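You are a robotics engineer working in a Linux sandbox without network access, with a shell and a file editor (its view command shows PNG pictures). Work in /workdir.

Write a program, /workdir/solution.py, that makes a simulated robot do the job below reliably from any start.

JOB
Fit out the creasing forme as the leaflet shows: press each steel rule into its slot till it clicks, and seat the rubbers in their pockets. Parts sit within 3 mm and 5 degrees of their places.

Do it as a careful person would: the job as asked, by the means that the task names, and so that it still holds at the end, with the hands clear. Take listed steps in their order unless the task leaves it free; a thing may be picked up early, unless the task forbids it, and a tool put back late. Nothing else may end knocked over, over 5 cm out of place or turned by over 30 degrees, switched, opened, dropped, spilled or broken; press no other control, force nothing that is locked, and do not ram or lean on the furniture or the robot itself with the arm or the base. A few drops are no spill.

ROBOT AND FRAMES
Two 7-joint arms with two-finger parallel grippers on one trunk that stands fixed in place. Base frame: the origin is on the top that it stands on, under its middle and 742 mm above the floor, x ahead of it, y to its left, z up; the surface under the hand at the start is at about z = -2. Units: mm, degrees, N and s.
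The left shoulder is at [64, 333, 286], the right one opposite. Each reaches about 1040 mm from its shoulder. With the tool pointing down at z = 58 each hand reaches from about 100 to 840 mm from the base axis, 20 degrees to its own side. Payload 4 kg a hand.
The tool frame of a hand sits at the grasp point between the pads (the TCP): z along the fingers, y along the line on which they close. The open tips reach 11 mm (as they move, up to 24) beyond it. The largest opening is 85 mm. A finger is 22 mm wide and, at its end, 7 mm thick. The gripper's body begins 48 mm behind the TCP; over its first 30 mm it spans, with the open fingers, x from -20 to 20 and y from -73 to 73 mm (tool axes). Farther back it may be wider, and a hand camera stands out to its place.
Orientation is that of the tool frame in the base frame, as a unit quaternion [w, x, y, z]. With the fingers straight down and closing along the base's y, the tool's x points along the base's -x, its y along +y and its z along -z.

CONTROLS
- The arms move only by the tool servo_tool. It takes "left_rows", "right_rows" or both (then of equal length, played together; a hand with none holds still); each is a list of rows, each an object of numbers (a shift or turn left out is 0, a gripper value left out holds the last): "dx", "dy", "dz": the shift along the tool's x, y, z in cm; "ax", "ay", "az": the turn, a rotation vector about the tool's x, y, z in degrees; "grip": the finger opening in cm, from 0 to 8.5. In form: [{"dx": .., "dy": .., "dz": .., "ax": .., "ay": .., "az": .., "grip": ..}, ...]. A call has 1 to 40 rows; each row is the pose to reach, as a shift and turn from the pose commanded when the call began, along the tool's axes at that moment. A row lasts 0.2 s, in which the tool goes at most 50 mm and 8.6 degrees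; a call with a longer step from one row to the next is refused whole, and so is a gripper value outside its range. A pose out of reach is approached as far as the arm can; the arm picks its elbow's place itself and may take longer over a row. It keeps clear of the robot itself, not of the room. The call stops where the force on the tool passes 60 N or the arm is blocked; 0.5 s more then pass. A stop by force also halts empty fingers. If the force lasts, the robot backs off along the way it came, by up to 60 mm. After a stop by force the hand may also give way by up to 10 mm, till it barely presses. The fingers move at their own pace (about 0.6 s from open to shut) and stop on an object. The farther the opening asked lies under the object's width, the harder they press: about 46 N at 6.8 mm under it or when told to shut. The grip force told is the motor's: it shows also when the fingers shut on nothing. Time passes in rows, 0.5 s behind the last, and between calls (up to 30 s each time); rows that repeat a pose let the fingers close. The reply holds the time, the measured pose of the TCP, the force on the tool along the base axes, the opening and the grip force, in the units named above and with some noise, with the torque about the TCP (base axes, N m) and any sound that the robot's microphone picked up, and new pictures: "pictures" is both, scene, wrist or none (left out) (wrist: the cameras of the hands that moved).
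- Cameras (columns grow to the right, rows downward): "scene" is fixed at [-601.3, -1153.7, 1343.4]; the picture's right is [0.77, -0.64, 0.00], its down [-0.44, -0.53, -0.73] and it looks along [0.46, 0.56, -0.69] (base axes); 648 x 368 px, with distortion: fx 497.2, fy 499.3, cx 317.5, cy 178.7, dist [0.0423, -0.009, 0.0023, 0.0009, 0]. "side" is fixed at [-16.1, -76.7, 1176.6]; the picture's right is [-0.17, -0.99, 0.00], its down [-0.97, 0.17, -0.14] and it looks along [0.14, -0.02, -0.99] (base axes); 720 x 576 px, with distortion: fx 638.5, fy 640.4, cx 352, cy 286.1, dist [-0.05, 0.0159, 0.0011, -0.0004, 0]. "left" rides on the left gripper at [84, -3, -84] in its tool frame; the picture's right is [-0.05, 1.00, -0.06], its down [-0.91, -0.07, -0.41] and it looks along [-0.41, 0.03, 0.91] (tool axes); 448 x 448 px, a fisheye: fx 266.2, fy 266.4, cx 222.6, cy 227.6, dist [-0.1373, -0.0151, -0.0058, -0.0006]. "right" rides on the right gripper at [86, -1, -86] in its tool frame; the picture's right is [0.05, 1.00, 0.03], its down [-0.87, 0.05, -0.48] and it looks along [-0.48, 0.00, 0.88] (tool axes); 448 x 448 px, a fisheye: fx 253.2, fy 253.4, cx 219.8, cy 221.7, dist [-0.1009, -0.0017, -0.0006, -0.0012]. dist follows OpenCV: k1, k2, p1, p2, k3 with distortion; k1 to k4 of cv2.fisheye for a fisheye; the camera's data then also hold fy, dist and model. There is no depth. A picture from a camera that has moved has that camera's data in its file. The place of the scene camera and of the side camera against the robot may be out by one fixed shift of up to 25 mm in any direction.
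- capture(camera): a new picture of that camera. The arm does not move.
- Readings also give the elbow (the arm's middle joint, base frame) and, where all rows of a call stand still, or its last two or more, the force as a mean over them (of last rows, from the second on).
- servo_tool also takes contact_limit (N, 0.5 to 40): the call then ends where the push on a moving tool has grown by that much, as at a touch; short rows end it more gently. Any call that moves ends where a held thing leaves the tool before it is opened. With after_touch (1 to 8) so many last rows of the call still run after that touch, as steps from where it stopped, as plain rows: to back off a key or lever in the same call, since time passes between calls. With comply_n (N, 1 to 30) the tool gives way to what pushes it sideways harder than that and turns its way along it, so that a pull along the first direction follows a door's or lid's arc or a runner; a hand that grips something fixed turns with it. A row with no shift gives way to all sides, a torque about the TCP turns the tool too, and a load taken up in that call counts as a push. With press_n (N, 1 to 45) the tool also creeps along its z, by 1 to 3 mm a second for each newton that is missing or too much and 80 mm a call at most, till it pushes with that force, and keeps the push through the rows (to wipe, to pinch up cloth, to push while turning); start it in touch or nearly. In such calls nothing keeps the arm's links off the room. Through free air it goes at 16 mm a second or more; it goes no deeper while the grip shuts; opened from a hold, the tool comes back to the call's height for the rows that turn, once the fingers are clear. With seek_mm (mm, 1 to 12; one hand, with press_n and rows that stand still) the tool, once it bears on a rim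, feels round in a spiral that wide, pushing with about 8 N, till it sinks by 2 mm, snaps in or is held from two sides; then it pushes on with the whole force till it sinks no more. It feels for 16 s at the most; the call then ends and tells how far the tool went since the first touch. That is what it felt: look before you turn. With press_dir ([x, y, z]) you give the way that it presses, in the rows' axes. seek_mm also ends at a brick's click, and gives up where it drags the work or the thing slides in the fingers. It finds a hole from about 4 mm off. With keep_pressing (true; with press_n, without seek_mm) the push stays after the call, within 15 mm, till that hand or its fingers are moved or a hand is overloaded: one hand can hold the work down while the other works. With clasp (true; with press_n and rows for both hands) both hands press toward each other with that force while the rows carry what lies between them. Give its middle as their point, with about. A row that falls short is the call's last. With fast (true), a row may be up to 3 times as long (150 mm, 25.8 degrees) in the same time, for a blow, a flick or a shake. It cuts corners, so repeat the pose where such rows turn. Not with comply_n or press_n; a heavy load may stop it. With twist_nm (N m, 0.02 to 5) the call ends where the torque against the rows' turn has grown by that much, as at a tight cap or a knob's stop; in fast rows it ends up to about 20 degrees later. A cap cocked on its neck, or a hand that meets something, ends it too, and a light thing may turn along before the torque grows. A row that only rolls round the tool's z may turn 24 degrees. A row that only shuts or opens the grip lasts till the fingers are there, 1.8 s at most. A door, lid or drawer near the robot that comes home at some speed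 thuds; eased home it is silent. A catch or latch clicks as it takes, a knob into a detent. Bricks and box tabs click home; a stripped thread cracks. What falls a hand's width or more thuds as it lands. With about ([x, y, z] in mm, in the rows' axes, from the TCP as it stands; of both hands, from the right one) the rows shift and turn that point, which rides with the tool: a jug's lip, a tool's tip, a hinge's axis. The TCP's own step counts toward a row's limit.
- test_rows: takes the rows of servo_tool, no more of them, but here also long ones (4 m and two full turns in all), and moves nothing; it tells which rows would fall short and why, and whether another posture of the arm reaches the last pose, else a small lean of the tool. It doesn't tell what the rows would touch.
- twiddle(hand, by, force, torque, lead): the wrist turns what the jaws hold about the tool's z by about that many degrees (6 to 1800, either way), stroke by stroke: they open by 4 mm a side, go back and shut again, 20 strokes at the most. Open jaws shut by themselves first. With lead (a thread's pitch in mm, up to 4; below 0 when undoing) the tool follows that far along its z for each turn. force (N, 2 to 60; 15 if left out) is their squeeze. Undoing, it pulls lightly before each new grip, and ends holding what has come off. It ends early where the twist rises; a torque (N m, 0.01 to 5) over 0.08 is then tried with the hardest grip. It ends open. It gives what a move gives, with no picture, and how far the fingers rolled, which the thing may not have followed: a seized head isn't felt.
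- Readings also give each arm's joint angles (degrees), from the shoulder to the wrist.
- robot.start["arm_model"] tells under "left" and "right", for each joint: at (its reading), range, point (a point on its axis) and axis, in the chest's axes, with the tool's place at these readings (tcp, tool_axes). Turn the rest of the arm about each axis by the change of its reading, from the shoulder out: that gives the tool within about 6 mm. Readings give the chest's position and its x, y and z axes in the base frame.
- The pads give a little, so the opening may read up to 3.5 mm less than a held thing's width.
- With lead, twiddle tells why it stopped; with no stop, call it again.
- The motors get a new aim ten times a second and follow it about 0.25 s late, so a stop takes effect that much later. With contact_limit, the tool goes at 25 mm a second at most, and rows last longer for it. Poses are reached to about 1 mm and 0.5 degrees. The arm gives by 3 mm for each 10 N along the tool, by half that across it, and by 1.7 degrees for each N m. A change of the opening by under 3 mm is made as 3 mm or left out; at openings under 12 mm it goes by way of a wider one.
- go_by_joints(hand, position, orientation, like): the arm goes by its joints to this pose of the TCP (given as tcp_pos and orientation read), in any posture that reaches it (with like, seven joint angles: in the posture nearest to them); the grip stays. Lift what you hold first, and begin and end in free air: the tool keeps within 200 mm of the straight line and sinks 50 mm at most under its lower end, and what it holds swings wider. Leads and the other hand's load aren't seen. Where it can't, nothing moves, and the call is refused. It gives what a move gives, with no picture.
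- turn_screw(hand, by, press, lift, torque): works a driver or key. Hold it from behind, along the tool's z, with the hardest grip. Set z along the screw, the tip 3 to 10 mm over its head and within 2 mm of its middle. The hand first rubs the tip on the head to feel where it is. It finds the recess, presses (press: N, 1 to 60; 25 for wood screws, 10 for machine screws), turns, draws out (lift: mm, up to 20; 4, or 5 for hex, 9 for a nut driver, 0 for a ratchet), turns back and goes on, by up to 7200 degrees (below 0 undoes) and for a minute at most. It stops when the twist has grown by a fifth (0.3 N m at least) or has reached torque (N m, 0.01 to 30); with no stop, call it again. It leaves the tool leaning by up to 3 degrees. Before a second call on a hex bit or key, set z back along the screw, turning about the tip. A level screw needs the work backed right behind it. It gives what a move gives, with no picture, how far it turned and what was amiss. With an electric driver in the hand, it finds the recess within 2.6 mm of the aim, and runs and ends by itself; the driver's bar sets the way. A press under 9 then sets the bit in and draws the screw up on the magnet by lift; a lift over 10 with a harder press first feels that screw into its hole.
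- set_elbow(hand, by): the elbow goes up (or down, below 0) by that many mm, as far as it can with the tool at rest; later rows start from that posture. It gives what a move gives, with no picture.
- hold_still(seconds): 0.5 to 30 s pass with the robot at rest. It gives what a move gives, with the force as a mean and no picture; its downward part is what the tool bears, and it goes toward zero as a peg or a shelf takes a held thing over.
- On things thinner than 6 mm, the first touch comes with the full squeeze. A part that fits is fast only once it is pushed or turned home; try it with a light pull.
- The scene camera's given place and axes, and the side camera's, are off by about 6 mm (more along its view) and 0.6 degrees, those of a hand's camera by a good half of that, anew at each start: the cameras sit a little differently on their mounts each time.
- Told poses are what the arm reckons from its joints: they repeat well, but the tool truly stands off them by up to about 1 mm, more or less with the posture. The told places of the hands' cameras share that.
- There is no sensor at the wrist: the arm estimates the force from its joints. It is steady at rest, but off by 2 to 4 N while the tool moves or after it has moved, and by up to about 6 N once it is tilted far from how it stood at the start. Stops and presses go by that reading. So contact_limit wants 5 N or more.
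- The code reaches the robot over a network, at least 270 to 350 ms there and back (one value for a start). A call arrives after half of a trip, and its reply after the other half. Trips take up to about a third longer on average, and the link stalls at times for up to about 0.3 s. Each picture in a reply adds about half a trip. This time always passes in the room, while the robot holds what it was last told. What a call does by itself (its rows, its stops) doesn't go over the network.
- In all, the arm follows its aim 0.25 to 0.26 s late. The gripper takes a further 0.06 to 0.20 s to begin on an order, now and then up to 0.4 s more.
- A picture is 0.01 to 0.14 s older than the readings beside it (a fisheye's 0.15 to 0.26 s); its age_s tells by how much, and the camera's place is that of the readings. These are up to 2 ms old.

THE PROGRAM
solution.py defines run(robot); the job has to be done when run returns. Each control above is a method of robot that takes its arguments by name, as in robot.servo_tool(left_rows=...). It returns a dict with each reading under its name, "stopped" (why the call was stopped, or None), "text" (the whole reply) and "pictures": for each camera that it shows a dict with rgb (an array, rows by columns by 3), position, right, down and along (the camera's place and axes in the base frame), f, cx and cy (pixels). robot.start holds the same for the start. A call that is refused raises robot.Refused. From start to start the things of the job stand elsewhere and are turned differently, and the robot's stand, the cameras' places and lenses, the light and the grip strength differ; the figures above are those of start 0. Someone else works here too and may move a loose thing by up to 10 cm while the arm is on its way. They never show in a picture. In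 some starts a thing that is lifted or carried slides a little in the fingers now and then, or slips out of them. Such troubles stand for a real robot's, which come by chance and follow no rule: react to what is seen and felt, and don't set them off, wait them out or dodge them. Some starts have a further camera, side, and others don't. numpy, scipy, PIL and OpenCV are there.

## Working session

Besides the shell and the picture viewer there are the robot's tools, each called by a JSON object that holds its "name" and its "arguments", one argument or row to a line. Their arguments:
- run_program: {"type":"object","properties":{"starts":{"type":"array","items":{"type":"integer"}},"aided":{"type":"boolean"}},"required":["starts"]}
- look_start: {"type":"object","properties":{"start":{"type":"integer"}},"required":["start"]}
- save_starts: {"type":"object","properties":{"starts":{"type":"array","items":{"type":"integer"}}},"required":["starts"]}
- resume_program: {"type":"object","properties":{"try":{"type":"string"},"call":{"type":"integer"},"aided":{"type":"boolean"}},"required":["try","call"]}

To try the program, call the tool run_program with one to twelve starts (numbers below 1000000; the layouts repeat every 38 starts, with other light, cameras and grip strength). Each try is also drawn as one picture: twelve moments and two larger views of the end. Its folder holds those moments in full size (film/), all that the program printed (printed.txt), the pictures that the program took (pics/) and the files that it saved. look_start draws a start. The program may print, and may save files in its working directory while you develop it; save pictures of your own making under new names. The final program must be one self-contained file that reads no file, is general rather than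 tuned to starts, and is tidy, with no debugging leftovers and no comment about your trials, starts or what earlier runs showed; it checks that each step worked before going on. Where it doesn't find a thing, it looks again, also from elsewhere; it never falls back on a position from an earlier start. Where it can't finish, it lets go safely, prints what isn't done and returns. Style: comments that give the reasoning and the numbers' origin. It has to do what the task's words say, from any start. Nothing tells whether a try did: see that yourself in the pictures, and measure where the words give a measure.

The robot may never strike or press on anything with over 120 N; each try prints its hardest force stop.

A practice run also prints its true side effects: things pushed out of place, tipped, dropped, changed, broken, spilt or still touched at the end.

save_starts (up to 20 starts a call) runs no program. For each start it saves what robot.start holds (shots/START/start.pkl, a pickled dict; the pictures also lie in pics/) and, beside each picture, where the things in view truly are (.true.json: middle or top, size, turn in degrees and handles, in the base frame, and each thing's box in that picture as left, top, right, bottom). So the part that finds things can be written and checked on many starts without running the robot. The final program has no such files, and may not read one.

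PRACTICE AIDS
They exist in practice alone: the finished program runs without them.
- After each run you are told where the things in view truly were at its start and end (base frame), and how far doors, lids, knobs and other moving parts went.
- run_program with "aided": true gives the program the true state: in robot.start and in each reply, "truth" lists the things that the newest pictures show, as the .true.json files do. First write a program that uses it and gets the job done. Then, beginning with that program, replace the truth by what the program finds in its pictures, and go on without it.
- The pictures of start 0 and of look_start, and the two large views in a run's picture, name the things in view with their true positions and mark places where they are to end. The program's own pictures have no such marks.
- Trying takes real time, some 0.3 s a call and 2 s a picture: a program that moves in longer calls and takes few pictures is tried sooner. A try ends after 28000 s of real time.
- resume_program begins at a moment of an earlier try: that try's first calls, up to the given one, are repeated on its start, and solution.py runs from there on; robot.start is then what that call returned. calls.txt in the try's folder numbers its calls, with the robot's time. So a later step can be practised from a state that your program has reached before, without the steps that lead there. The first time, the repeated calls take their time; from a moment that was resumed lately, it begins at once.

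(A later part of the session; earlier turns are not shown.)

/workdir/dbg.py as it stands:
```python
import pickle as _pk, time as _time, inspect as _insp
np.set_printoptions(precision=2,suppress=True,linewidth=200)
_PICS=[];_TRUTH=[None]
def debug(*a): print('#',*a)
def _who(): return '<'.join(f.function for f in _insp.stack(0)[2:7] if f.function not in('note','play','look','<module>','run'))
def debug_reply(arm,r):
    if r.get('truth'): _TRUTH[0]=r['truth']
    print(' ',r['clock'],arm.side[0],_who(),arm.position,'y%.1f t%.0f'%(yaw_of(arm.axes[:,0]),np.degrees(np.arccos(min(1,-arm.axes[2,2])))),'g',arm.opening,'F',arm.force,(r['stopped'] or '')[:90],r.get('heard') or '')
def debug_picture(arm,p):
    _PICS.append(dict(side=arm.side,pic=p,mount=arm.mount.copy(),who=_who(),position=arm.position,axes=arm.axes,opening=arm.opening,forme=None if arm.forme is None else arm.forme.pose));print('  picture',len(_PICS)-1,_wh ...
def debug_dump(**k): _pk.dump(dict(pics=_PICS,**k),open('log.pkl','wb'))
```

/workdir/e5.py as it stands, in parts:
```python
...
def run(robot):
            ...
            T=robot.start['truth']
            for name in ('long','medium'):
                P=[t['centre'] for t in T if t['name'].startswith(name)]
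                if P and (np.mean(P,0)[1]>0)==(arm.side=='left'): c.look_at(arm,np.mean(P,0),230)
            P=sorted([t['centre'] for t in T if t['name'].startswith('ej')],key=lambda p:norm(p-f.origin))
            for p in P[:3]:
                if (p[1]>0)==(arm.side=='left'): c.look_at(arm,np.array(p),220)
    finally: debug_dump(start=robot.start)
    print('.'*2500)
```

{"name": "run_program", "arguments": {
  "starts": [4,2],
  "aided": true
}}

```text
start 4: the program ran to its end; ended at 156 s after 56 calls; force stops 0; side effects: none; picture: runs/009_start4/film.png
truly, at the start (base frame, mm): ejection rubber middle [574.0, 433.0, 7.0], turned 124.0 degrees; ejection rubber middle [168.0, 226.0, 7.0], turned -85.0 degrees; ejection rubber middle [503.0, 157.0, 7.0], turned 157.0 degrees; ejection rubber middle [542.0, 365.0, 7.0], turned 47.0 degrees; ejection rubber middle [192.0, 125.0, 7.0], turned 8.0 degrees; ejection rubber middle [158.0, -232.0, 7.0], turned -91.0 degrees; long creasing rule middle [370.0, 425.0, 18.0], turned 71.0 degrees; long creasing rule middle [359.0, 391.0, 18.0], turned 71.0 degrees; long creasing rule middle [347.0, 358.0, 18.0], turned 71.0 degrees; long creasing rule middle [336.0, 325.0, 18.0], turned 71.0 degrees; medium creasing rule middle [307.0, -126.0, 18.0], turned 86.0 degrees; medium creasing rule middle [344.0, -128.0, 18.0], turned 86.0 degrees; medium creasing rule middle [381.0, -131.0, 18.0], turned 86.0 degrees; medium creasing rule middle [418.0, -133.0, 18.0], turned 86.0 degrees; short creasing rule middle [301.0, -214.0, 18.0], turned 86.0 degrees; short creasing rule middle [338.0, -217.0, 18.0], turned 86.0 degrees
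truly, at the end (base frame, mm): ejection rubber middle [574.0, 433.0, 7.0], turned 124.0 degrees; ejection rubber middle [168.0, 226.0, 7.0], turned -85.0 degrees; ejection rubber middle [503.0, 157.0, 7.0], turned 157.0 degrees; ejection rubber middle [542.0, 365.0, 7.0], turned 47.0 degrees; ejection rubber middle [192.0, 125.0, 7.0], turned 8.0 degrees; ejection rubber middle [158.0, -232.0, 7.0], turned -91.0 degrees; long creasing rule middle [370.0, 425.0, 18.0], turned 71.0 degrees; long creasing rule middle [359.0, 391.0, 18.0], turned 71.0 degrees; long creasing rule middle [347.0, 358.0, 18.0], turned 71.0 degrees; long creasing rule middle [336.0, 325.0, 18.0], turned 71.0 degrees; medium creasing rule middle [307.0, -126.0, 18.0], turned 86.0 degrees; medium creasing rule middle [344.0, -128.0, 18.0], turned 86.0 degrees; medium creasing rule middle [381.0, -131.0, 18.0], turned 86.0 degrees; medium creasing rule middle [418.0, -133.0, 18.0], turned 86.0 degrees; short creasing rule middle [301.0, -214.0, 18.0], turned 86.0 degrees; short creasing rule middle [338.0, -217.0, 18.0], turned 86.0 degrees
.................................................................................................................................................................................................................................................................................................................................................................................................................................................................................................................................................................................................................................................................................................................................................................................................................................................................................................................................................................................................................................................................................................................................................................................................................................................................................................................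..................................................................................................................................................................................................................................................................................................................................................................................................................................................................................................................................................................................................................................................................................................................................................................................................................................................................................................................................................................................................................................................................................................................................................................................................................................................................................

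start 2: the program ran to its end; ended at 158 s after 60 calls; force stops 0; side effects: none; picture: runs/009_start2/film.png
truly, at the start (base frame, mm): ejection rubber middle [42.0, -183.0, 7.0], turned -18.0 degrees; ejection rubber middle [169.0, -57.0, 7.0], turned 84.0 degrees; ejection rubber middle [338.0, 207.0, 7.0], turned 103.0 degrees; ejection rubber middle [940.0, -147.0, 7.0], turned -20.0 degrees; ejection rubber middle [347.0, 61.0, 7.0], turned 65.0 degrees; ejection rubber middle [696.0, -120.0, 7.0], turned -80.0 degrees; long creasing rule middle [751.0, -224.0, 17.0], turned -160.0 degrees; long creasing rule middle [781.0, -213.0, 17.0], turned -160.0 degrees; long creasing rule middle [812.0, -202.0, 17.0], turned -160.0 degrees; long creasing rule middle [842.0, -191.0, 17.0], turned -160.0 degrees; medium creasing rule middle [160.0, -201.0, 17.0], turned 128.0 degrees; medium creasing rule middle [187.0, -180.0, 17.0], turned 128.0 degrees; medium creasing rule middle [214.0, -158.0, 17.0], turned 128.0 degrees; medium creasing rule middle [241.0, -137.0, 17.0], turned 128.0 degrees; short creasing rule middle [211.0, -265.0, 17.0], turned 128.0 degrees; short creasing rule middle [238.0, -244.0, 17.0], turned 128.0 degrees
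truly, at the end (base frame, mm): ejection rubber middle [42.0, -183.0, 7.0], turned -18.0 degrees; ejection rubber middle [169.0, -57.0, 7.0], turned 84.0 degrees; ejection rubber middle [338.0, 207.0, 7.0], turned 103.0 degrees; ejection rubber middle [940.0, -147.0, 7.0], turned -20.0 degrees; ejection rubber middle [347.0, 61.0, 7.0], turned 65.0 degrees; ejection rubber middle [696.0, -120.0, 7.0], turned -80.0 degrees; long creasing rule middle [751.0, -224.0, 17.0], turned -160.0 degrees; long creasing rule middle [781.0, -213.0, 17.0], turned -160.0 degrees; long creasing rule middle [812.0, -202.0, 17.0], turned -160.0 degrees; long creasing rule middle [842.0, -191.0, 17.0], turned -160.0 degrees; medium creasing rule middle [160.0, -201.0, 17.0], turned 128.0 degrees; medium creasing rule middle [187.0, -180.0, 17.0], turned 128.0 degrees; medium creasing rule middle [214.0, -158.0, 17.0], turned 128.0 degrees; medium creasing rule middle [241.0, -137.0, 17.0], turned 128.0 degrees; short creasing rule middle [211.0, -265.0, 17.0], turned 128.0 degrees; short creasing rule middle [238.0, -244.0, 17.0], turned 128.0 degrees
..............................................................................................................................................................................................................................................................................................................................................................................................................................................................................................................................................................................................................................................................................................................................................................................................................................................................................................................................................................................................................................................................................................................................................................................................................................................................................................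.....................................................................................................................................................................................................................................................................................................................................................................................................................................................................................................................................................................................................................................................................................................................................................................................................................................................................................................................................................................................................................................................................................................................................................................................................................................................................................................
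```

```bash
cd /workdir; grep -h 'calib\|TOUCH\|FORME\|OTHER\|no view\|route [^0]\|route 0\.' runs/009*/printed.txt | cut -c1-200; sed -i "s/    print('.'\*2500)//" e5.py; python3 - <<'E'
s=open('dbg.py').read()
s=s.replace("def debug(*a)","import builtins as _b,os as _os\n_LOG=None if _os.environ.get('OFFLINE') else open('log.txt','w')\ndef print(*a):\n    _b.print(*a,file=_LOG,flush=True)\ndef debug(*a)")
open('dbg.py','w').write(s)
E
cat src/a_geom.py dbg.py src/b_forme.py src/d_kin.py src/e_arm.py e5.py > solution.py
```

```text
# calibration [-0.26  2.56 -1.44  0.38  0.35 -0.26 -1.74  0.98  2.28  0.36  0.  ] 742 0.12440098628971336 [113, 20, 19, 119, 120, 111, 120, 120]
TOUCH 0.5224053764091643
# calibration [-0.41  2.9  -2.03  0.41  0.38 -0.25 -0.02  0.03 -0.   -0.01  0.  ] 741 0.1208568348160642 [113, 19, 19, 119, 120, 111, 120, 120]
FORME [512.22 -53.4   15.8   84.07   0.96] 0.9563566271453598
# route 1 0 0 -14.421950841132848
# calibration [ 2.13  1.    2.33 -0.2   0.12 -0.27 -1.75  0.85  3.23  0.35  0.  ] 730 0.1220341534926693 [67, 46, 28, 120, 120, 109, 120, 120]
TOUCH 0.1717753324171234
# calibration [ 2.13  1.09  2.18 -0.19  0.12 -0.27 -0.01 -0.01 -0.    0.   -0.  ] 730 0.12106747509497695 [67, 46, 28, 120, 120, 109, 120, 120]
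FORME [512.22 -53.57  16.4   84.07   0.96] 0.9559089143523598
# calibration [ 1.41 -0.62 -2.41 -0.16  0.34 -0.02 -3.73  0.17  3.84  0.16 -0.  ] 740 0.14756297911993926 [0, 60, 91, 118, 120, 112, 120, 119]
TOUCH 0.4595838323156265
# calibration [ 1.38 -0.32 -2.79 -0.13  0.35 -0.02 -0.01  0.01 -0.    0.   -0.  ] 740 0.1493368980392592 [0, 60, 91, 118, 120, 112, 120, 119]
FORME [352.75  86.79  17.3   -4.32   1.03] 1.0333244404442907
# calibration [-2.66  2.   -1.51 -0.04 -0.31  0.08 -3.54 -0.74  5.61 -0.04 -0.  ] 804 0.17981824415104702 [120, 34, 61, 112, 120, 119, 120, 118]
TOUCH -1.3103589683757626
# calibration [-2.68  1.38 -0.4  -0.09 -0.28  0.06  0.05  0.08  0.    0.03  0.  ] 805 0.19334747983986672 [120, 35, 61, 112, 120, 119, 120, 118]
FORME [353.    85.95  17.3   -4.49   1.03] 1.034061751588958
```

{"name": "run_program", "arguments": {
  "starts": [5,10,19,20,23,26],
  "aided": true
}}

```text
start 5: the program crashed; ended at 50 s after 19 calls; force stops 0; side effects: none; picture: runs/010_start5/film.png
truly, at the start (base frame, mm): ejection rubber middle [190.0, 313.0, 1.0], turned -24.0 degrees; ejection rubber middle [629.0, 201.0, 1.0], turned 9.0 degrees; ejection rubber middle [431.0, 216.0, 1.0], turned 29.0 degrees; ejection rubber middle [243.0, 445.0, 1.0], turned -127.0 degrees; ejection rubber middle [182.0, -97.0, 1.0], turned 33.0 degrees; ejection rubber middle [539.0, -351.0, 1.0], turned -144.0 degrees; long creasing rule middle [300.0, 310.0, 11.0], turned 84.0 degrees; long creasing rule middle [297.0, 278.0, 11.0], turned 84.0 degrees; long creasing rule middle [293.0, 246.0, 11.0], turned 84.0 degrees; long creasing rule middle [289.0, 213.0, 11.0], turned 84.0 degrees; medium creasing rule middle [253.0, -301.0, 11.0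], turned 80.0 degrees; medium creasing rule middle [287.0, -306.0, 11.0], turned 80.0 degrees; medium creasing rule middle [320.0, -312.0, 11.0], turned 80.0 degrees; medium creasing rule middle [354.0, -318.0, 11.0], turned 80.0 degrees; short creasing rule middle [239.0, -381.0, 11.0], turned 80.0 degrees; short creasing rule middle [273.0, -387.0, 11.0], turned 80.0 degrees
truly, at the end (base frame, mm): ejection rubber middle [190.0, 313.0, 1.0], turned -24.0 degrees; ejection rubber middle [629.0, 201.0, 1.0], turned 9.0 degrees; ejection rubber middle [431.0, 216.0, 1.0], turned 29.0 degrees; ejection rubber middle [243.0, 445.0, 1.0], turned -127.0 degrees; ejection rubber middle [182.0, -97.0, 1.0], turned 33.0 degrees; ejection rubber middle [539.0, -351.0, 1.0], turned -144.0 degrees; long creasing rule middle [300.0, 310.0, 11.0], turned 84.0 degrees; long creasing rule middle [297.0, 278.0, 11.0], turned 84.0 degrees; long creasing rule middle [293.0, 246.0, 11.0], turned 84.0 degrees; long creasing rule middle [289.0, 213.0, 11.0], turned 84.0 degrees; medium creasing rule middle [253.0, -301.0, 11.0], turned 80.0 degrees; medium creasing rule middle [287.0, -306.0, 11.0], turned 80.0 degrees; medium creasing rule middle [320.0, -312.0, 11.0], turned 80.0 degrees; medium creasing rule middle [354.0, -318.0, 11.0], turned 80.0 degrees; short creasing rule middle [239.0, -381.0, 11.0], turned 80.0 degrees; short creasing rule middle [273.0, -387.0, 11.0], turned 80.0 degrees
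Traceback (most recent call last):
  File "solution.py", line 673, in run
    arm.travel(r[1]);arm.move(p+34*UP,ax);arm.move(p+14*UP,step=1,contact_limit=6)
               ~^^^
TypeError: 'NoneType' object is not subscriptable

start 10: the program ran to its end; ended at 161 s after 56 calls; force stops 0; side effects: none; picture: runs/010_start10/film.png
truly, at the start (base frame, mm): ejection rubber middle [480.0, 303.0, 8.0], turned 81.0 degrees; ejection rubber middle [340.0, 261.0, 8.0], turned -116.0 degrees; ejection rubber middle [475.0, -45.0, 8.0], turned -177.0 degrees; ejection rubber middle [197.0, 174.0, 8.0], turned 174.0 degrees; ejection rubber middle [184.0, -110.0, 8.0], turned 114.0 degrees; ejection rubber middle [455.0, 376.0, 8.0], turned -152.0 degrees; long creasing rule middle [343.0, -292.0, 19.0], turned -82.0 degrees; long creasing rule middle [338.0, -257.0, 19.0], turned -82.0 degrees; long creasing rule middle [333.0, -222.0, 19.0], turned -82.0 degrees; long creasing rule middle [327.0, -186.0, 19.0], turned -82.0 degrees; medium creasing rule middle [281.0, 352.0, 19.0], turned -93.0 degrees; medium creasing rule middle [243.0, 354.0, 19.0], turned -93.0 degrees; medium creasing rule middle [206.0, 356.0, 19.0], turned -93.0 degrees; medium creasing rule middle [168.0, 358.0, 19.0], turned -93.0 degrees; short creasing rule middle [285.0, 442.0, 19.0], turned -93.0 degrees; short creasing rule middle [248.0, 444.0, 19.0], turned -93.0 degrees
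truly, at the end (base frame, mm): ejection rubber middle [480.0, 303.0, 8.0], turned 81.0 degrees; ejection rubber middle [340.0, 261.0, 8.0], turned -116.0 degrees; ejection rubber middle [475.0, -45.0, 8.0], turned -177.0 degrees; ejection rubber middle [197.0, 174.0, 8.0], turned 174.0 degrees; ejection rubber middle [184.0, -110.0, 8.0], turned 114.0 degrees; ejection rubber middle [455.0, 376.0, 8.0], turned -152.0 degrees; long creasing rule middle [343.0, -292.0, 19.0], turned -82.0 degrees; long creasing rule middle [338.0, -257.0, 19.0], turned -82.0 degrees; long creasing rule middle [333.0, -222.0, 19.0], turned -82.0 degrees; long creasing rule middle [327.0, -186.0, 19.0], turned -82.0 degrees; medium creasing rule middle [281.0, 352.0, 19.0], turned -93.0 degrees; medium creasing rule middle [243.0, 354.0, 19.0], turned -93.0 degrees; medium creasing rule middle [206.0, 356.0, 19.0], turned -93.0 degrees; medium creasing rule middle [168.0, 358.0, 19.0], turned -93.0 degrees; short creasing rule middle [285.0, 442.0, 19.0], turned -93.0 degrees; short creasing rule middle [248.0, 444.0, 19.0], turned -93.0 degrees

start 19: the program crashed; ended at 50 s after 19 calls; force stops 0; side effects: none; picture: runs/010_start19/film.png
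truly, at the start (base frame, mm): ejection rubber middle [514.0, -220.0, 2.0], turned 58.0 degrees; ejection rubber middle [316.0, 514.0, 2.0], turned -89.0 degrees; ejection rubber middle [364.0, -358.0, 2.0], turned -5.0 degrees; ejection rubber middle [183.0, 110.0, 2.0], turned -160.0 degrees; ejection rubber middle [438.0, 378.0, 2.0], turned 5.0 degrees; ejection rubber middle [77.0, 132.0, 2.0], turned -9.0 degrees; long creasing rule middle [234.0, 424.0, 14.0], turned 82.0 degrees; long creasing rule middle [229.0, 388.0, 14.0], turned 82.0 degrees; long creasing rule middle [224.0, 352.0, 14.0], turned 82.0 degrees; long creasing rule middle [219.0, 316.0, 14.0], turned 82.0 degrees; medium creasing rule middle [259.0, -187.0, 14.0], turned 93.0 degrees; medium creasing rule middle [297.0, -185.0, 14.0], turned 93.0 degrees; medium creasing rule middle [336.0, -183.0, 14.0], turned 93.0 degrees; medium creasing rule middle [375.0, -181.0, 14.0], turned 93.0 degrees; short creasing rule middle [264.0, -279.0, 14.0], turned 93.0 degrees; short creasing rule middle [302.0, -277.0, 14.0], turned 93.0 degrees
truly, at the end (base frame, mm): ejection rubber middle [514.0, -220.0, 2.0], turned 58.0 degrees; ejection rubber middle [316.0, 514.0, 2.0], turned -89.0 degrees; ejection rubber middle [364.0, -358.0, 2.0], turned -5.0 degrees; ejection rubber middle [183.0, 110.0, 2.0], turned -160.0 degrees; ejection rubber middle [438.0, 378.0, 2.0], turned 5.0 degrees; ejection rubber middle [77.0, 132.0, 2.0], turned -9.0 degrees; long creasing rule middle [234.0, 424.0, 14.0], turned 82.0 degrees; long creasing rule middle [229.0, 388.0, 14.0], turned 82.0 degrees; long creasing rule middle [224.0, 352.0, 14.0], turned 82.0 degrees; long creasing rule middle [219.0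, 316.0, 14.0], turned 82.0 degrees; medium creasing rule middle [259.0, -187.0, 14.0], turned 93.0 degrees; medium creasing rule middle [297.0, -185.0, 14.0], turned 93.0 degrees; medium creasing rule middle [336.0, -183.0, 14.0], turned 93.0 degrees; medium creasing rule middle [375.0, -181.0, 14.0], turned 93.0 degrees; short creasing rule middle [264.0, -279.0, 14.0], turned 93.0 degrees; short creasing rule middle [302.0, -277.0, 14.0], turned 93.0 degrees
Traceback (most recent call last):
  File "solution.py", line 673, in run
    arm.travel(r[1]);arm.move(p+34*UP,ax);arm.move(p+14*UP,step=1,contact_limit=6)
               ~^^^
TypeError: 'NoneType' object is not subscriptable

start 20: the program crashed; ended at 52 s after 19 calls; force stops 0; side effects: none; picture: runs/010_start20/film.png
truly, at the start (base frame, mm): ejection rubber middle [124.0, 139.0, 1.0], turned -32.0 degrees; ejection rubber middle [386.0, 231.0, 1.0], turned 38.0 degrees; ejection rubber middle [484.0, -261.0, 1.0], turned -47.0 degrees; ejection rubber middle [335.0, 367.0, 1.0], turned -143.0 degrees; ejection rubber middle [601.0, -208.0, 1.0], turned 46.0 degrees; ejection rubber middle [396.0, 367.0, 1.0], turned 77.0 degrees; long creasing rule middle [254.0, -264.0, 11.0], turned 98.0 degrees; long creasing rule middle [259.0, -296.0, 11.0], turned 98.0 degrees; long creasing rule middle [264.0, -328.0, 11.0], turned 98.0 degrees; long creasing rule middle [268.0, -360.0, 11.0], turned 98.0 degrees; medium creasing rule middle [206.0, 272.0, 11.0], turned 112.0 degrees; medium creasing rule middle [237.0, 285.0, 11.0], turned 112.0 degrees; medium creasing rule middle [269.0, 298.0, 11.0], turned 112.0 degrees; medium creasing rule middle [301.0, 311.0, 11.0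], turned 112.0 degrees; short creasing rule middle [237.0, 196.0, 11.0], turned 112.0 degrees; short creasing rule middle [269.0, 209.0, 11.0], turned 112.0 degrees
truly, at the end (base frame, mm): ejection rubber middle [124.0, 139.0, 1.0], turned -32.0 degrees; ejection rubber middle [386.0, 231.0, 1.0], turned 38.0 degrees; ejection rubber middle [484.0, -261.0, 1.0], turned -47.0 degrees; ejection rubber middle [335.0, 367.0, 1.0], turned -143.0 degrees; ejection rubber middle [601.0, -208.0, 1.0], turned 46.0 degrees; ejection rubber middle [396.0, 367.0, 1.0], turned 77.0 degrees; long creasing rule middle [254.0, -264.0, 11.0], turned 98.0 degrees; long creasing rule middle [259.0, -296.0, 11.0], turned 98.0 degrees; long creasing rule middle [264.0, -328.0, 11.0], turned 98.0 degrees; long creasing rule middle [268.0, -360.0, 11.0], turned 98.0 degrees; medium creasing rule middle [206.0, 272.0, 11.0], turned 112.0 degrees; medium creasing rule middle [237.0, 285.0, 11.0], turned 112.0 degrees; medium creasing rule middle [269.0, 298.0, 11.0], turned 112.0 degrees; medium creasing rule middle [301.0, 311.0, 11.0], turned 112.0 degrees; short creasing rule middle [237.0, 196.0, 11.0], turned 112.0 degrees; short creasing rule middle [269.0, 209.0, 11.0], turned 112.0 degrees
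Traceback (most recent call last):
  File "solution.py", line 673, in run
    arm.travel(r[1]);arm.move(p+34*UP,ax);arm.move(p+14*UP,step=1,contact_limit=6)
               ~^^^
TypeError: 'NoneType' object is not subscriptable

start 23: the program crashed; ended at 51 s after 19 calls; force stops 0; side effects: none; picture: runs/010_start23/film.png
truly, at the start (base frame, mm): ejection rubber middle [227.0, 323.0, -2.0], turned -152.0 degrees; ejection rubber middle [333.0, 342.0, -2.0], turned -159.0 degrees; ejection rubber middle [307.0, 253.0, -2.0], turned 43.0 degrees; ejection rubber middle [95.0, 41.0, -2.0], turned -56.0 degrees; ejection rubber middle [433.0, -221.0, -2.0], turned -166.0 degrees; ejection rubber middle [176.0, -410.0, -2.0], turned 156.0 degrees; long creasing rule middle [214.0, 263.0, 8.0], turned 97.0 degrees; long creasing rule middle [218.0, 231.0, 8.0], turned 97.0 degrees; long creasing rule middle [222.0, 200.0, 8.0], turned 97.0 degrees; long creasing rule middle [226.0, 168.0, 8.0], turned 97.0 degrees; medium creasing rule middle [231.0, -329.0, 8.0], turned 115.0 degrees; medium creasing rule middle [262.0, -314.0, 8.0], turned 115.0 degrees; medium creasing rule middle [292.0, -300.0, 8.0], turned 115.0 degrees; medium creasing rule middle [322.0, -286.0, 8.0], turned 115.0 degrees; short creasing rule middle [265.0, -401.0, 8.0], turned 115.0 degrees; short creasing rule middle [296.0, -387.0, 8.0], turned 115.0 degrees
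truly, at the end (base frame, mm): ejection rubber middle [227.0, 323.0, -2.0], turned -152.0 degrees; ejection rubber middle [333.0, 342.0, -2.0], turned -159.0 degrees; ejection rubber middle [307.0, 253.0, -2.0], turned 43.0 degrees; ejection rubber middle [95.0, 41.0, -2.0], turned -56.0 degrees; ejection rubber middle [433.0, -221.0, -2.0], turned -166.0 degrees; ejection rubber middle [176.0, -410.0, -2.0], turned 156.0 degrees; long creasing rule middle [214.0, 263.0, 8.0], turned 97.0 degrees; long creasing rule middle [218.0, 231.0, 8.0], turned 97.0 degrees; long creasing rule middle [222.0, 200.0, 8.0], turned 97.0 degrees; long creasing rule middle [226.0, 168.0, 8.0], turned 97.0 degrees; medium creasing rule middle [231.0, -329.0, 8.0], turned 115.0 degrees; medium creasing rule middle [262.0, -314.0, 8.0], turned 115.0 degrees; medium creasing rule middle [292.0, -300.0, 8.0], turned 115.0 degrees; medium creasing rule middle [322.0, -286.0, 8.0], turned 115.0 degrees; short creasing rule middle [265.0, -401.0, 8.0], turned 115.0 degrees; short creasing rule middle [296.0, -387.0, 8.0], turned 115.0 degrees
Traceback (most recent call last):
  File "solution.py", line 673, in run
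    arm.travel(r[1]);arm.move(p+34*UP,ax);arm.move(p+14*UP,step=1,contact_limit=6)
               ~^^^
TypeError: 'NoneType' object is not subscriptable

start 26: the program crashed; ended at 51 s after 19 calls; force stops 0; side effects: none; picture: runs/010_start26/film.png
truly, at the start (base frame, mm): ejection rubber middle [493.0, 330.0, -1.0], turned 170.0 degrees; ejection rubber middle [498.0, 255.0, -1.0], turned 79.0 degrees; ejection rubber middle [378.0, 312.0, -1.0], turned 95.0 degrees; ejection rubber middle [177.0, -378.0, -1.0], turned 81.0 degrees; ejection rubber middle [79.0, -159.0, -1.0], turned 87.0 degrees; ejection rubber middle [85.0, 119.0, -1.0], turned 147.0 degrees; long creasing rule middle [341.0, 239.0, 10.0], turned 81.0 degrees; long creasing rule middle [336.0, 207.0, 10.0], turned 81.0 degrees; long creasing rule middle [331.0, 175.0, 10.0], turned 81.0 degrees; long creasing rule middle [326.0, 143.0, 10.0], turned 81.0 degrees; medium creasing rule middle [372.0, -372.0, 10.0], turned 143.0 degrees; medium creasing rule middle [393.0, -344.0, 10.0], turned 143.0 degrees; medium creasing rule middle [413.0, -317.0, 10.0], turned 143.0 degrees; medium creasing rule middle [434.0, -290.0, 10.0], turned 143.0 degrees; short creasing rule middle [437.0, -421.0, 10.0], turned 143.0 degrees; short creasing rule middle [458.0, -394.0, 10.0], turned 143.0 degrees
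truly, at the end (base frame, mm): ejection rubber middle [493.0, 330.0, -1.0], turned 170.0 degrees; ejection rubber middle [498.0, 255.0, -1.0], turned 79.0 degrees; ejection rubber middle [378.0, 312.0, -1.0], turned 95.0 degrees; ejection rubber middle [177.0, -378.0, -1.0], turned 81.0 degrees; ejection rubber middle [79.0, -159.0, -1.0], turned 87.0 degrees; ejection rubber middle [85.0, 119.0, -1.0], turned 147.0 degrees; long creasing rule middle [341.0, 239.0, 10.0], turned 81.0 degrees; long creasing rule middle [336.0, 207.0, 10.0], turned 81.0 degrees; long creasing rule middle [331.0, 175.0, 10.0], turned 81.0 degrees; long creasing rule middle [326.0, 143.0, 10.0], turned 81.0 degrees; medium creasing rule middle [372.0, -372.0, 10.0], turned 143.0 degrees; medium creasing rule middle [393.0, -344.0, 10.0], turned 143.0 degrees; medium creasing rule middle [413.0, -317.0, 10.0], turned 143.0 degrees; medium creasing rule middle [434.0, -290.0, 10.0], turned 143.0 degrees; short creasing rule middle [437.0, -421.0, 10.0], turned 143.0 degrees; short creasing rule middle [458.0, -394.0, 10.0], turned 143.0 degrees
Traceback (most recent call last):
  File "solution.py", line 673, in run
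    arm.travel(r[1]);arm.move(p+34*UP,ax);arm.move(p+14*UP,step=1,contact_limit=6)
               ~^^^
TypeError: 'NoneType' object is not subscriptable
```

```bash
cd /workdir; grep -h 'TOUCH\|FORME\|OTHER\|no view' runs/010*/log.txt | cut -c1-60 | paste - - - -
```

```text
TOUCH 2.3121851460123715	FORME [338.    60.79  18.9   -3.96   1.05] 1.045006760796442	TOUCH 0.42740305319404115	FORME [337.89  61.09  18.5   -3.85   1.04] 1.041342290538503
```

```bash
cd /workdir && ls && cat src/a_geom.py && cat src/b_forme.py
```

```text
base.py
dbg.py
e1.py
e2.py
e2lib.py
e3.py
e4.py
e5.py
lib.py
m1.py
m2.py
m3.py
m4.py
m5.py
m6.py
m7.py
pics
pre.py
runs
shots
solution.py
src
start0
t_fit.py
t_kin.py
t_spot.py
v
import itertools

import cv2
import numpy as np
from scipy import ndimage
from scipy.optimize import least_squares
from scipy.spatial.transform import Rotation

UP = np.array([0.0, 0.0, 1.0])


# ---------------------------------------------------------------- geometry

def turn(vector):
    """Rotation matrix of a rotation vector in degrees."""
    return Rotation.from_rotvec(np.asarray(vector, float), degrees=True).as_matrix()


def turn_of(matrix):
    """Rotation vector, in degrees, of a rotation matrix."""
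    return Rotation.from_matrix(matrix).as_rotvec(degrees=True)


def about_z(yaw):
    c, s = np.cos(np.radians(yaw)), np.sin(np.radians(yaw))
    return np.array([[c, -s, 0.0], [s, c, 0.0], [0.0, 0.0, 1.0]])


def heading(yaw):
    return about_z(yaw)[:, 0]


def yaw_of(vector):
    return np.degrees(np.arctan2(vector[1], vector[0]))


def wrap(angle, period=360.0):
    return (angle + period / 2) % period - period / 2


def norm(vector):
    return np.linalg.norm(vector, axis=-1)


class View:
    """A picture with its lens and its place (axes: columns right, down, along)."""

    def __init__(self, picture):
        self.rgb = picture["rgb"].astype(np.float32)
        self.focal = np.array([picture["f"], picture.get("fy", picture["f"])])
        self.centre = np.array([picture["cx"], picture["cy"]])
        self.dist = np.r_[picture.get("dist", []), np.zeros(5)]
        self.fisheye = picture.get("model") == "fisheye"
        self.told_place = self.place = np.array(picture["position"], float)
        axes = np.array([picture["right"], picture["down"], picture["along"]], float).T
        self.told_axes = self.axes = Rotation.from_matrix(axes).as_matrix()

    def correct(self, mount):
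        """Applies the camera's error on its bracket: shift and turn in its own axes."""
        self.place = self.told_place + self.told_axes @ mount[:3]
        self.axes = self.told_axes @ turn(mount[3:])
        return self

    def pixels(self, points):
        """Where points show; those outside the lens's field land far off the picture."""
        x, y, z = np.moveaxis((np.asarray(points) - self.place) @ self.axes, -1, 0)
        k = self.dist
        radius = np.hypot(x, y) + 1e-9
        angle = np.arctan2(radius, z)
        if self.fisheye:
            a2 = angle ** 2
            gain = angle * (1 + a2 * (k[0] + a2 * (k[1] + a2 * (k[2] + a2 * k[3])))) / radius
            u, v = x * gain, y * gain
        else:
            a, b = x / np.maximum(z, 1e-3), y / np.maximum(z, 1e-3)
            r2 = a * a + b * b
            gain = 1 + r2 * (k[0] + r2 * (k[1] + r2 * k[4]))
            u = a * gain + 2 * k[2] * a * b + k[3] * (r2 + 2 * a * a)
            v = b * gain + k[2] * (r2 + 2 * b * b) + 2 * k[3] * a * b
        inside = angle < (1.08 if self.fisheye else 0.9)
        return np.where(inside[..., None], np.stack([u, v], -1) * self.focal + self.centre, -1e3)

    def sample(self, points, image=None):
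        """The picture's values at points in space; NaN where it doesn't show them."""
        image = self.rgb if image is None else image
        at = self.pixels(points).astype(np.float32)
        flat = at.reshape(-1, at.shape[-2], 2)
        values = cv2.remap(image, flat, None, cv2.INTER_LINEAR, borderValue=(np.nan,) * 4)
        return values.reshape(at.shape[:-1] + image.shape[2:])

    def grain(self, points, direction):
        """Millimetres per pixel at points, along a direction."""
        return 1 / np.maximum(norm(self.pixels(points + direction) - self.pixels(points)), 0.05)


class Box:
    """A cuboid: a part, a rack or an obstacle."""

    def __init__(self, centre, axes, size):
        self.centre, self.axes, self.size = np.array(centre, float), axes, np.array(size, float)
        self.yaw = yaw_of(axes[:, 0])
        self.top = self.centre[2] + abs(axes[2]) @ self.size / 2

    def local(self, points):
        return (points - self.centre) @ self.axes

    def distance(self, points):
        """Distance from the surface, below zero inside."""
        beyond = abs(self.local(points)) - self.size / 2
        return norm(np.maximum(beyond, 0)) + np.minimum(beyond.max(-1), 0)

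    def hides(self, eye, points, margin=0.0):
        """Whether the sight lines from the eye to the points pass through the box."""
        start, way = self.local(eye), (points - eye) @ self.axes + 1e-9
        edge = np.sign(way) * (self.size / 2 + margin)
        enter, leave = ((-edge - start) / way).max(-1), ((edge - start) / way).min(-1)
        return np.maximum(enter, 0) < np.minimum(leave, 1)

    def moved(self, shift, yaw=0.0):
        return Box(self.centre + shift, about_z(yaw) @ self.axes, self.size)


class Rod:
    """A cylinder with round ends, as an obstacle."""

    def __init__(self, start, end, radius):
        self.start, self.way, self.radius = np.array(start, float), np.subtract(end, start), radius

    def distance(self, points):
        share = np.clip((points - self.start) @ self.way / (self.way @ self.way), 0, 1)
        return norm(points - self.start - share[..., None] * self.way) - self.radius


def plan_grid(z, step, xs=(-80, 1080), ys=(-850, 850)):
    """Points of a level plane; by default all of the bench that the hands reach."""
    x, y = np.meshgrid(np.arange(*xs, step), np.arange(*ys, step), indexing="ij")
    return np.stack([x, y, np.full(x.shape, z)], -1)


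def blobs(mask, grid, least, most):
    """The grid points of each connected patch whose number of cells is in the range."""
    labels, _ = ndimage.label(mask)
    patches = (grid[cut][labels[cut] == n] for n, cut in enumerate(ndimage.find_objects(labels), 1))
    return [points for points in patches if least <= len(points) <= most]


def steepest(profiles):
    """For each row, where it rises most (to a fraction of a sample) and its slope there."""
    slopes = ndimage.gaussian_filter1d(profiles, 2.5, axis=1, order=1, mode="nearest")
    last = slopes.shape[1] - 1
    peak = np.clip(slopes.argmax(1), 1, last - 1)
    before, top, after = (slopes[np.arange(len(slopes)), peak + k] for k in (-1, 0, 1))
    fraction = np.clip(0.5 * (before - after) / np.minimum(before - 2 * top + after, -1e-6), -1, 1)
    return peak + fraction, top * ((peak > 2) & (peak < last - 2))


def robust_fit(misses, spread, noise=0.4):
    """The change, of about the given spreads, that best removes misses in spite of outliers."""
    spread = np.array(spread, float)

    def terms(x, tolerance):
        miss = misses(x * spread) / tolerance
        return np.r_[np.sign(miss) * np.sqrt(np.log1p(miss ** 2)), x]
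    x = np.zeros(len(spread))
    for tolerance in (5 * noise, noise):
        x = least_squares(terms, x, args=(tolerance,), xtol=1e-4, ftol=1e-5).x
    return x * spread


# ---------------------------------------------------------------- the forme

# The kit at its nominal size, in mm; one common scale, measured on the forme, applies to all.
# The forme is a carton blank with panels 72 and 48 wide and 100 high. Its origin is the middle
# of the third long slot from the left, on the top face, x along that slot towards the leaflet.
SIZE = {"long": (92, 2, 23.3), "medium": (64, 2, 23.3), "short": (40, 2, 23.3),
        "red": (50, 12, 16), "green": (36, 12, 16)}
SEATS = {"long": [(0, y, 0) for y in (120, 48, 0, -72)],
         "medium": [(98, 84, 90), (50, 84, 90), (-50, -36, 90), (-98, -36, 90)],
         "short": [(50, 24, 90), (-50, 24, 90), (50, -96, 90), (-50, -96, 90)],
         "red": [(0, y, 0) for y in (84, 24, -36, -96)],
         "green": [(74, 84, 90), (-74, -36, 90)]}
RULES, RUBBERS = ("long", "medium", "short"), ("red", "green")  # the leaflet's steps 2 to 6
BOARD_THICKNESS, SLOT_DEPTH, POCKET_DEPTH = 18.0, 12.0, 3.0


def forme_probes():
    """Places where two facing edges of an opening can be measured: one row for each pair."""
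    rows = []
    for kind, seats in SEATS.items():
        width = SIZE[kind][1] + 0.7
        for seat in seats:
            along, across = heading(seat[2]), heading(seat[2] + 90)
            # A bridge parts each long slot in two.
            pieces = [(25.1, 42.8), (-25.1, 42.8)] if kind == "long" else [(0, SIZE[kind][0] + 0.8)]
            for shift, length in pieces:
                middle = np.r_[seat[:2], 0] + shift * along
                rows.append((seat, middle, along, length / 2, 0.2 * width * across))
                for step in np.linspace(6 - length / 2, length / 2 - 6, int(length // 10)):
                    rows.append((seat, middle + step * along, across, width / 2, 4 * along))
    seats, *columns = zip(*rows)
    return (seats, *map(np.array, columns))


PROBE_SEAT, PROBE_MIDDLE, PROBE_NORMAL, PROBE_HALF, PROBE_BREADTH = forme_probes()


class Forme:
    def __init__(self, pose):
        self.pose = np.array(pose, float)
        self.origin, self.yaw, self.scale = self.pose[:3], self.pose[3], self.pose[4]
        self.table = self.origin[2] - BOARD_THICKNESS * self.scale

    def point(self, x, y, z=0.0):
        return self.origin + self.scale * about_z(self.yaw) @ [x, y, z]

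    def size(self, kind):
        return self.scale * np.array(SIZE[kind], float)

    def boxes(self):
        """The board, and the steel plate with its bolts that shows at both ends."""
        axes = about_z(self.yaw)
        return [Box(self.point(0, 4.5, -9), axes, self.scale * np.array([252, 292, 18])),
                Box(self.point(0, 4.5, -15), axes, self.scale * np.array([240, 314, 6]))]

    def seated(self, kind, seat):
        """Where a part is when it is home in a seat."""
        depth = SLOT_DEPTH if kind in RULES else POCKET_DEPTH
        return Box(self.point(*seat[:2], SIZE[kind][2] / 2 - depth),
                   about_z(self.yaw + seat[2]), self.size(kind))

    def measure(self, view, reach, filled=()):
        """Finds the openings' edges within reach (mm) of where this pose puts them.

        Edges count only in facing pairs at the right distance: that cancels the bias of blur
        and rejects whatever stands in front. Gives probe numbers, camera rays and mm per pixel.
        """
        axes = about_z(self.yaw)
        middle = self.origin + self.scale * PROBE_MIDDLE @ axes.T
        normal, half = PROBE_NORMAL @ axes.T, PROBE_HALF * self.scale
        breadth = np.linspace(-1, 1, 9)[:, None, None, None] * (PROBE_BREADTH @ axes.T)[:, None]
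        grain = view.grain(middle, normal)
        step = (reach + 2 * grain) / 20
        offsets = half[:, None] + np.arange(-20, 21) * step[:, None]
        grey = view.rgb @ np.float32([0.6, 0.4, 0.0])
        good, found = grain < 2.5, []
        for sign in (1, -1):
            points = middle[:, None] + sign * offsets[..., None] * normal[:, None] + breadth
            profile = np.nan_to_num(view.sample(points, grey)).mean(0)
            index, slope = steepest(profile)
            wood = np.percentile(profile[:, -1], 75)
            good &= (slope * grain / step > 0.08 * wood) & (profile[:, -1] > 0.55 * wood)
            found.append(half + (index - 20) * step)
        good &= abs(found[0] + found[1] - 2 * half) < 0.6 + 1.2 * grain
        ends = np.stack([middle + found[0][:, None] * normal, middle - found[1][:, None] * normal], 1)
        good &= [seat not in filled for seat in PROBE_SEAT]
        return np.flatnonzero(good), (ends[good] - view.place) @ view.axes, grain[good]

    def misses(self, view, measured):
        """By how many pixels the measured openings miss this pose."""
        probes, rays, grain = measured
        rays = rays @ view.axes.T
        points = (view.place + rays * (self.origin[2] - view.place[2]) / rays[..., 2:]).mean(1)
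        local = (points - self.origin) @ about_z(self.yaw) - self.scale * PROBE_MIDDLE[probes]
        return (local * PROBE_NORMAL[probes]).sum(1) / grain

    def fitted(self, view, spread, reaches, filled=()):
        """The pose that suits one picture, each of its values held to this one by a spread."""
        forme = self
        for reach in reaches:
            measured = forme.measure(view, reach, filled)
            change = robust_fit(lambda x: Forme(self.pose + x).misses(view, measured), spread)
            forme = Forme(self.pose + change)
        return forme


def spot_forme(view):
    """The forme's pose from the pattern of its six pockets in one picture, or None."""
    grid = plan_grid(13.0, 2.0)
    plan = np.nan_to_num(view.sample(grid))
    wood = cv2.morphologyEx(plan, cv2.MORPH_CLOSE, np.ones((13, 13)))
    dark = (plan[..., 0] < 0.6 * wood[..., 0]) & (wood[..., 0] > 1.15 * wood[..., 2])
    dark = ndimage.binary_opening(dark, np.ones((3, 3)))  # removes the slots
    spots = np.array([complex(*points.mean(0)[:2]) for points in blobs(dark, grid, 60, 260)])
    pockets = np.array([complex(*seat[:2]) for kind in RUBBERS for seat in SEATS[kind]])
    # As complex numbers, turn and scale are one factor. Five pockets also match the wrong way
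    # round, so the slots have the last word.
    tried, best, most = set(), None, 45
    for (a, b), i in itertools.product(itertools.permutations(spots, 2), range(3)):
        factor = (b - a) / (pockets[i + 1] - pockets[i])
        if not 0.85 < abs(factor) < 1.17:
            continue
        apart = abs(a + factor * (pockets - pockets[i])[:, None] - spots)
        match = np.where(apart.min(1) < 7, apart.argmin(1), -1)
        if (match >= 0).sum() < 4 or tuple(match) in tried:
            continue
        tried.add(tuple(match))
        factor, origin = np.polyfit(pockets[match >= 0], spots[match[match >= 0]], 1)
        forme = Forme([origin.real, origin.imag, 13.0, np.angle(factor, True), abs(factor)])
        forme = forme.fitted(view, [3, 3, 0.1, 1, 0.02], (3, 1.5))
        count = len(forme.measure(view, 1.5)[0])
        if count > most:
            best, most = forme, count
    return best


def calibrate(views, forme, height_spread):
    """Solves for a hand camera's mounting error and the forme's pose together.

    Pictures from different places and turns of the hand only agree for the right mounting.
    """
    # Mounting spreads are the stated ones: about 3.5 mm (more along the view) and 0.35 degrees.
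    spread = [3.5, 3.5, 5, 0.35, 0.35, 0.35, 10, 10, height_spread, 2, 0.03]
    change = np.zeros(11)
    for first in (True, False):
        guess, measured = Forme(forme.pose + change[6:]), []
        for view in views:
            view.correct(change[:6])
            own = spot_forme(view) if first else guess
            if own is not None and abs(wrap(own.yaw - forme.yaw)) < 10:
                own = own.fitted(view, [1, 1, 1, 0.2, 0.002], (2.5,))
                measured.append((view, own.measure(view, 1.5)))
        if not measured:
            return None

        def misses(x):
            return np.concatenate([Forme(forme.pose + x[6:]).misses(view.correct(x[:6]), edges)
                                   for view, edges in measured])
        change = robust_fit(misses, spread)
    left = misses(change)
    debug("calibration", change, len(left), np.median(abs(left)), [len(e[0]) for v, e in measured])
    return (change[:6], Forme(forme.pose + change[6:])) if (abs(left) < 0.7).sum() > 200 else None
```

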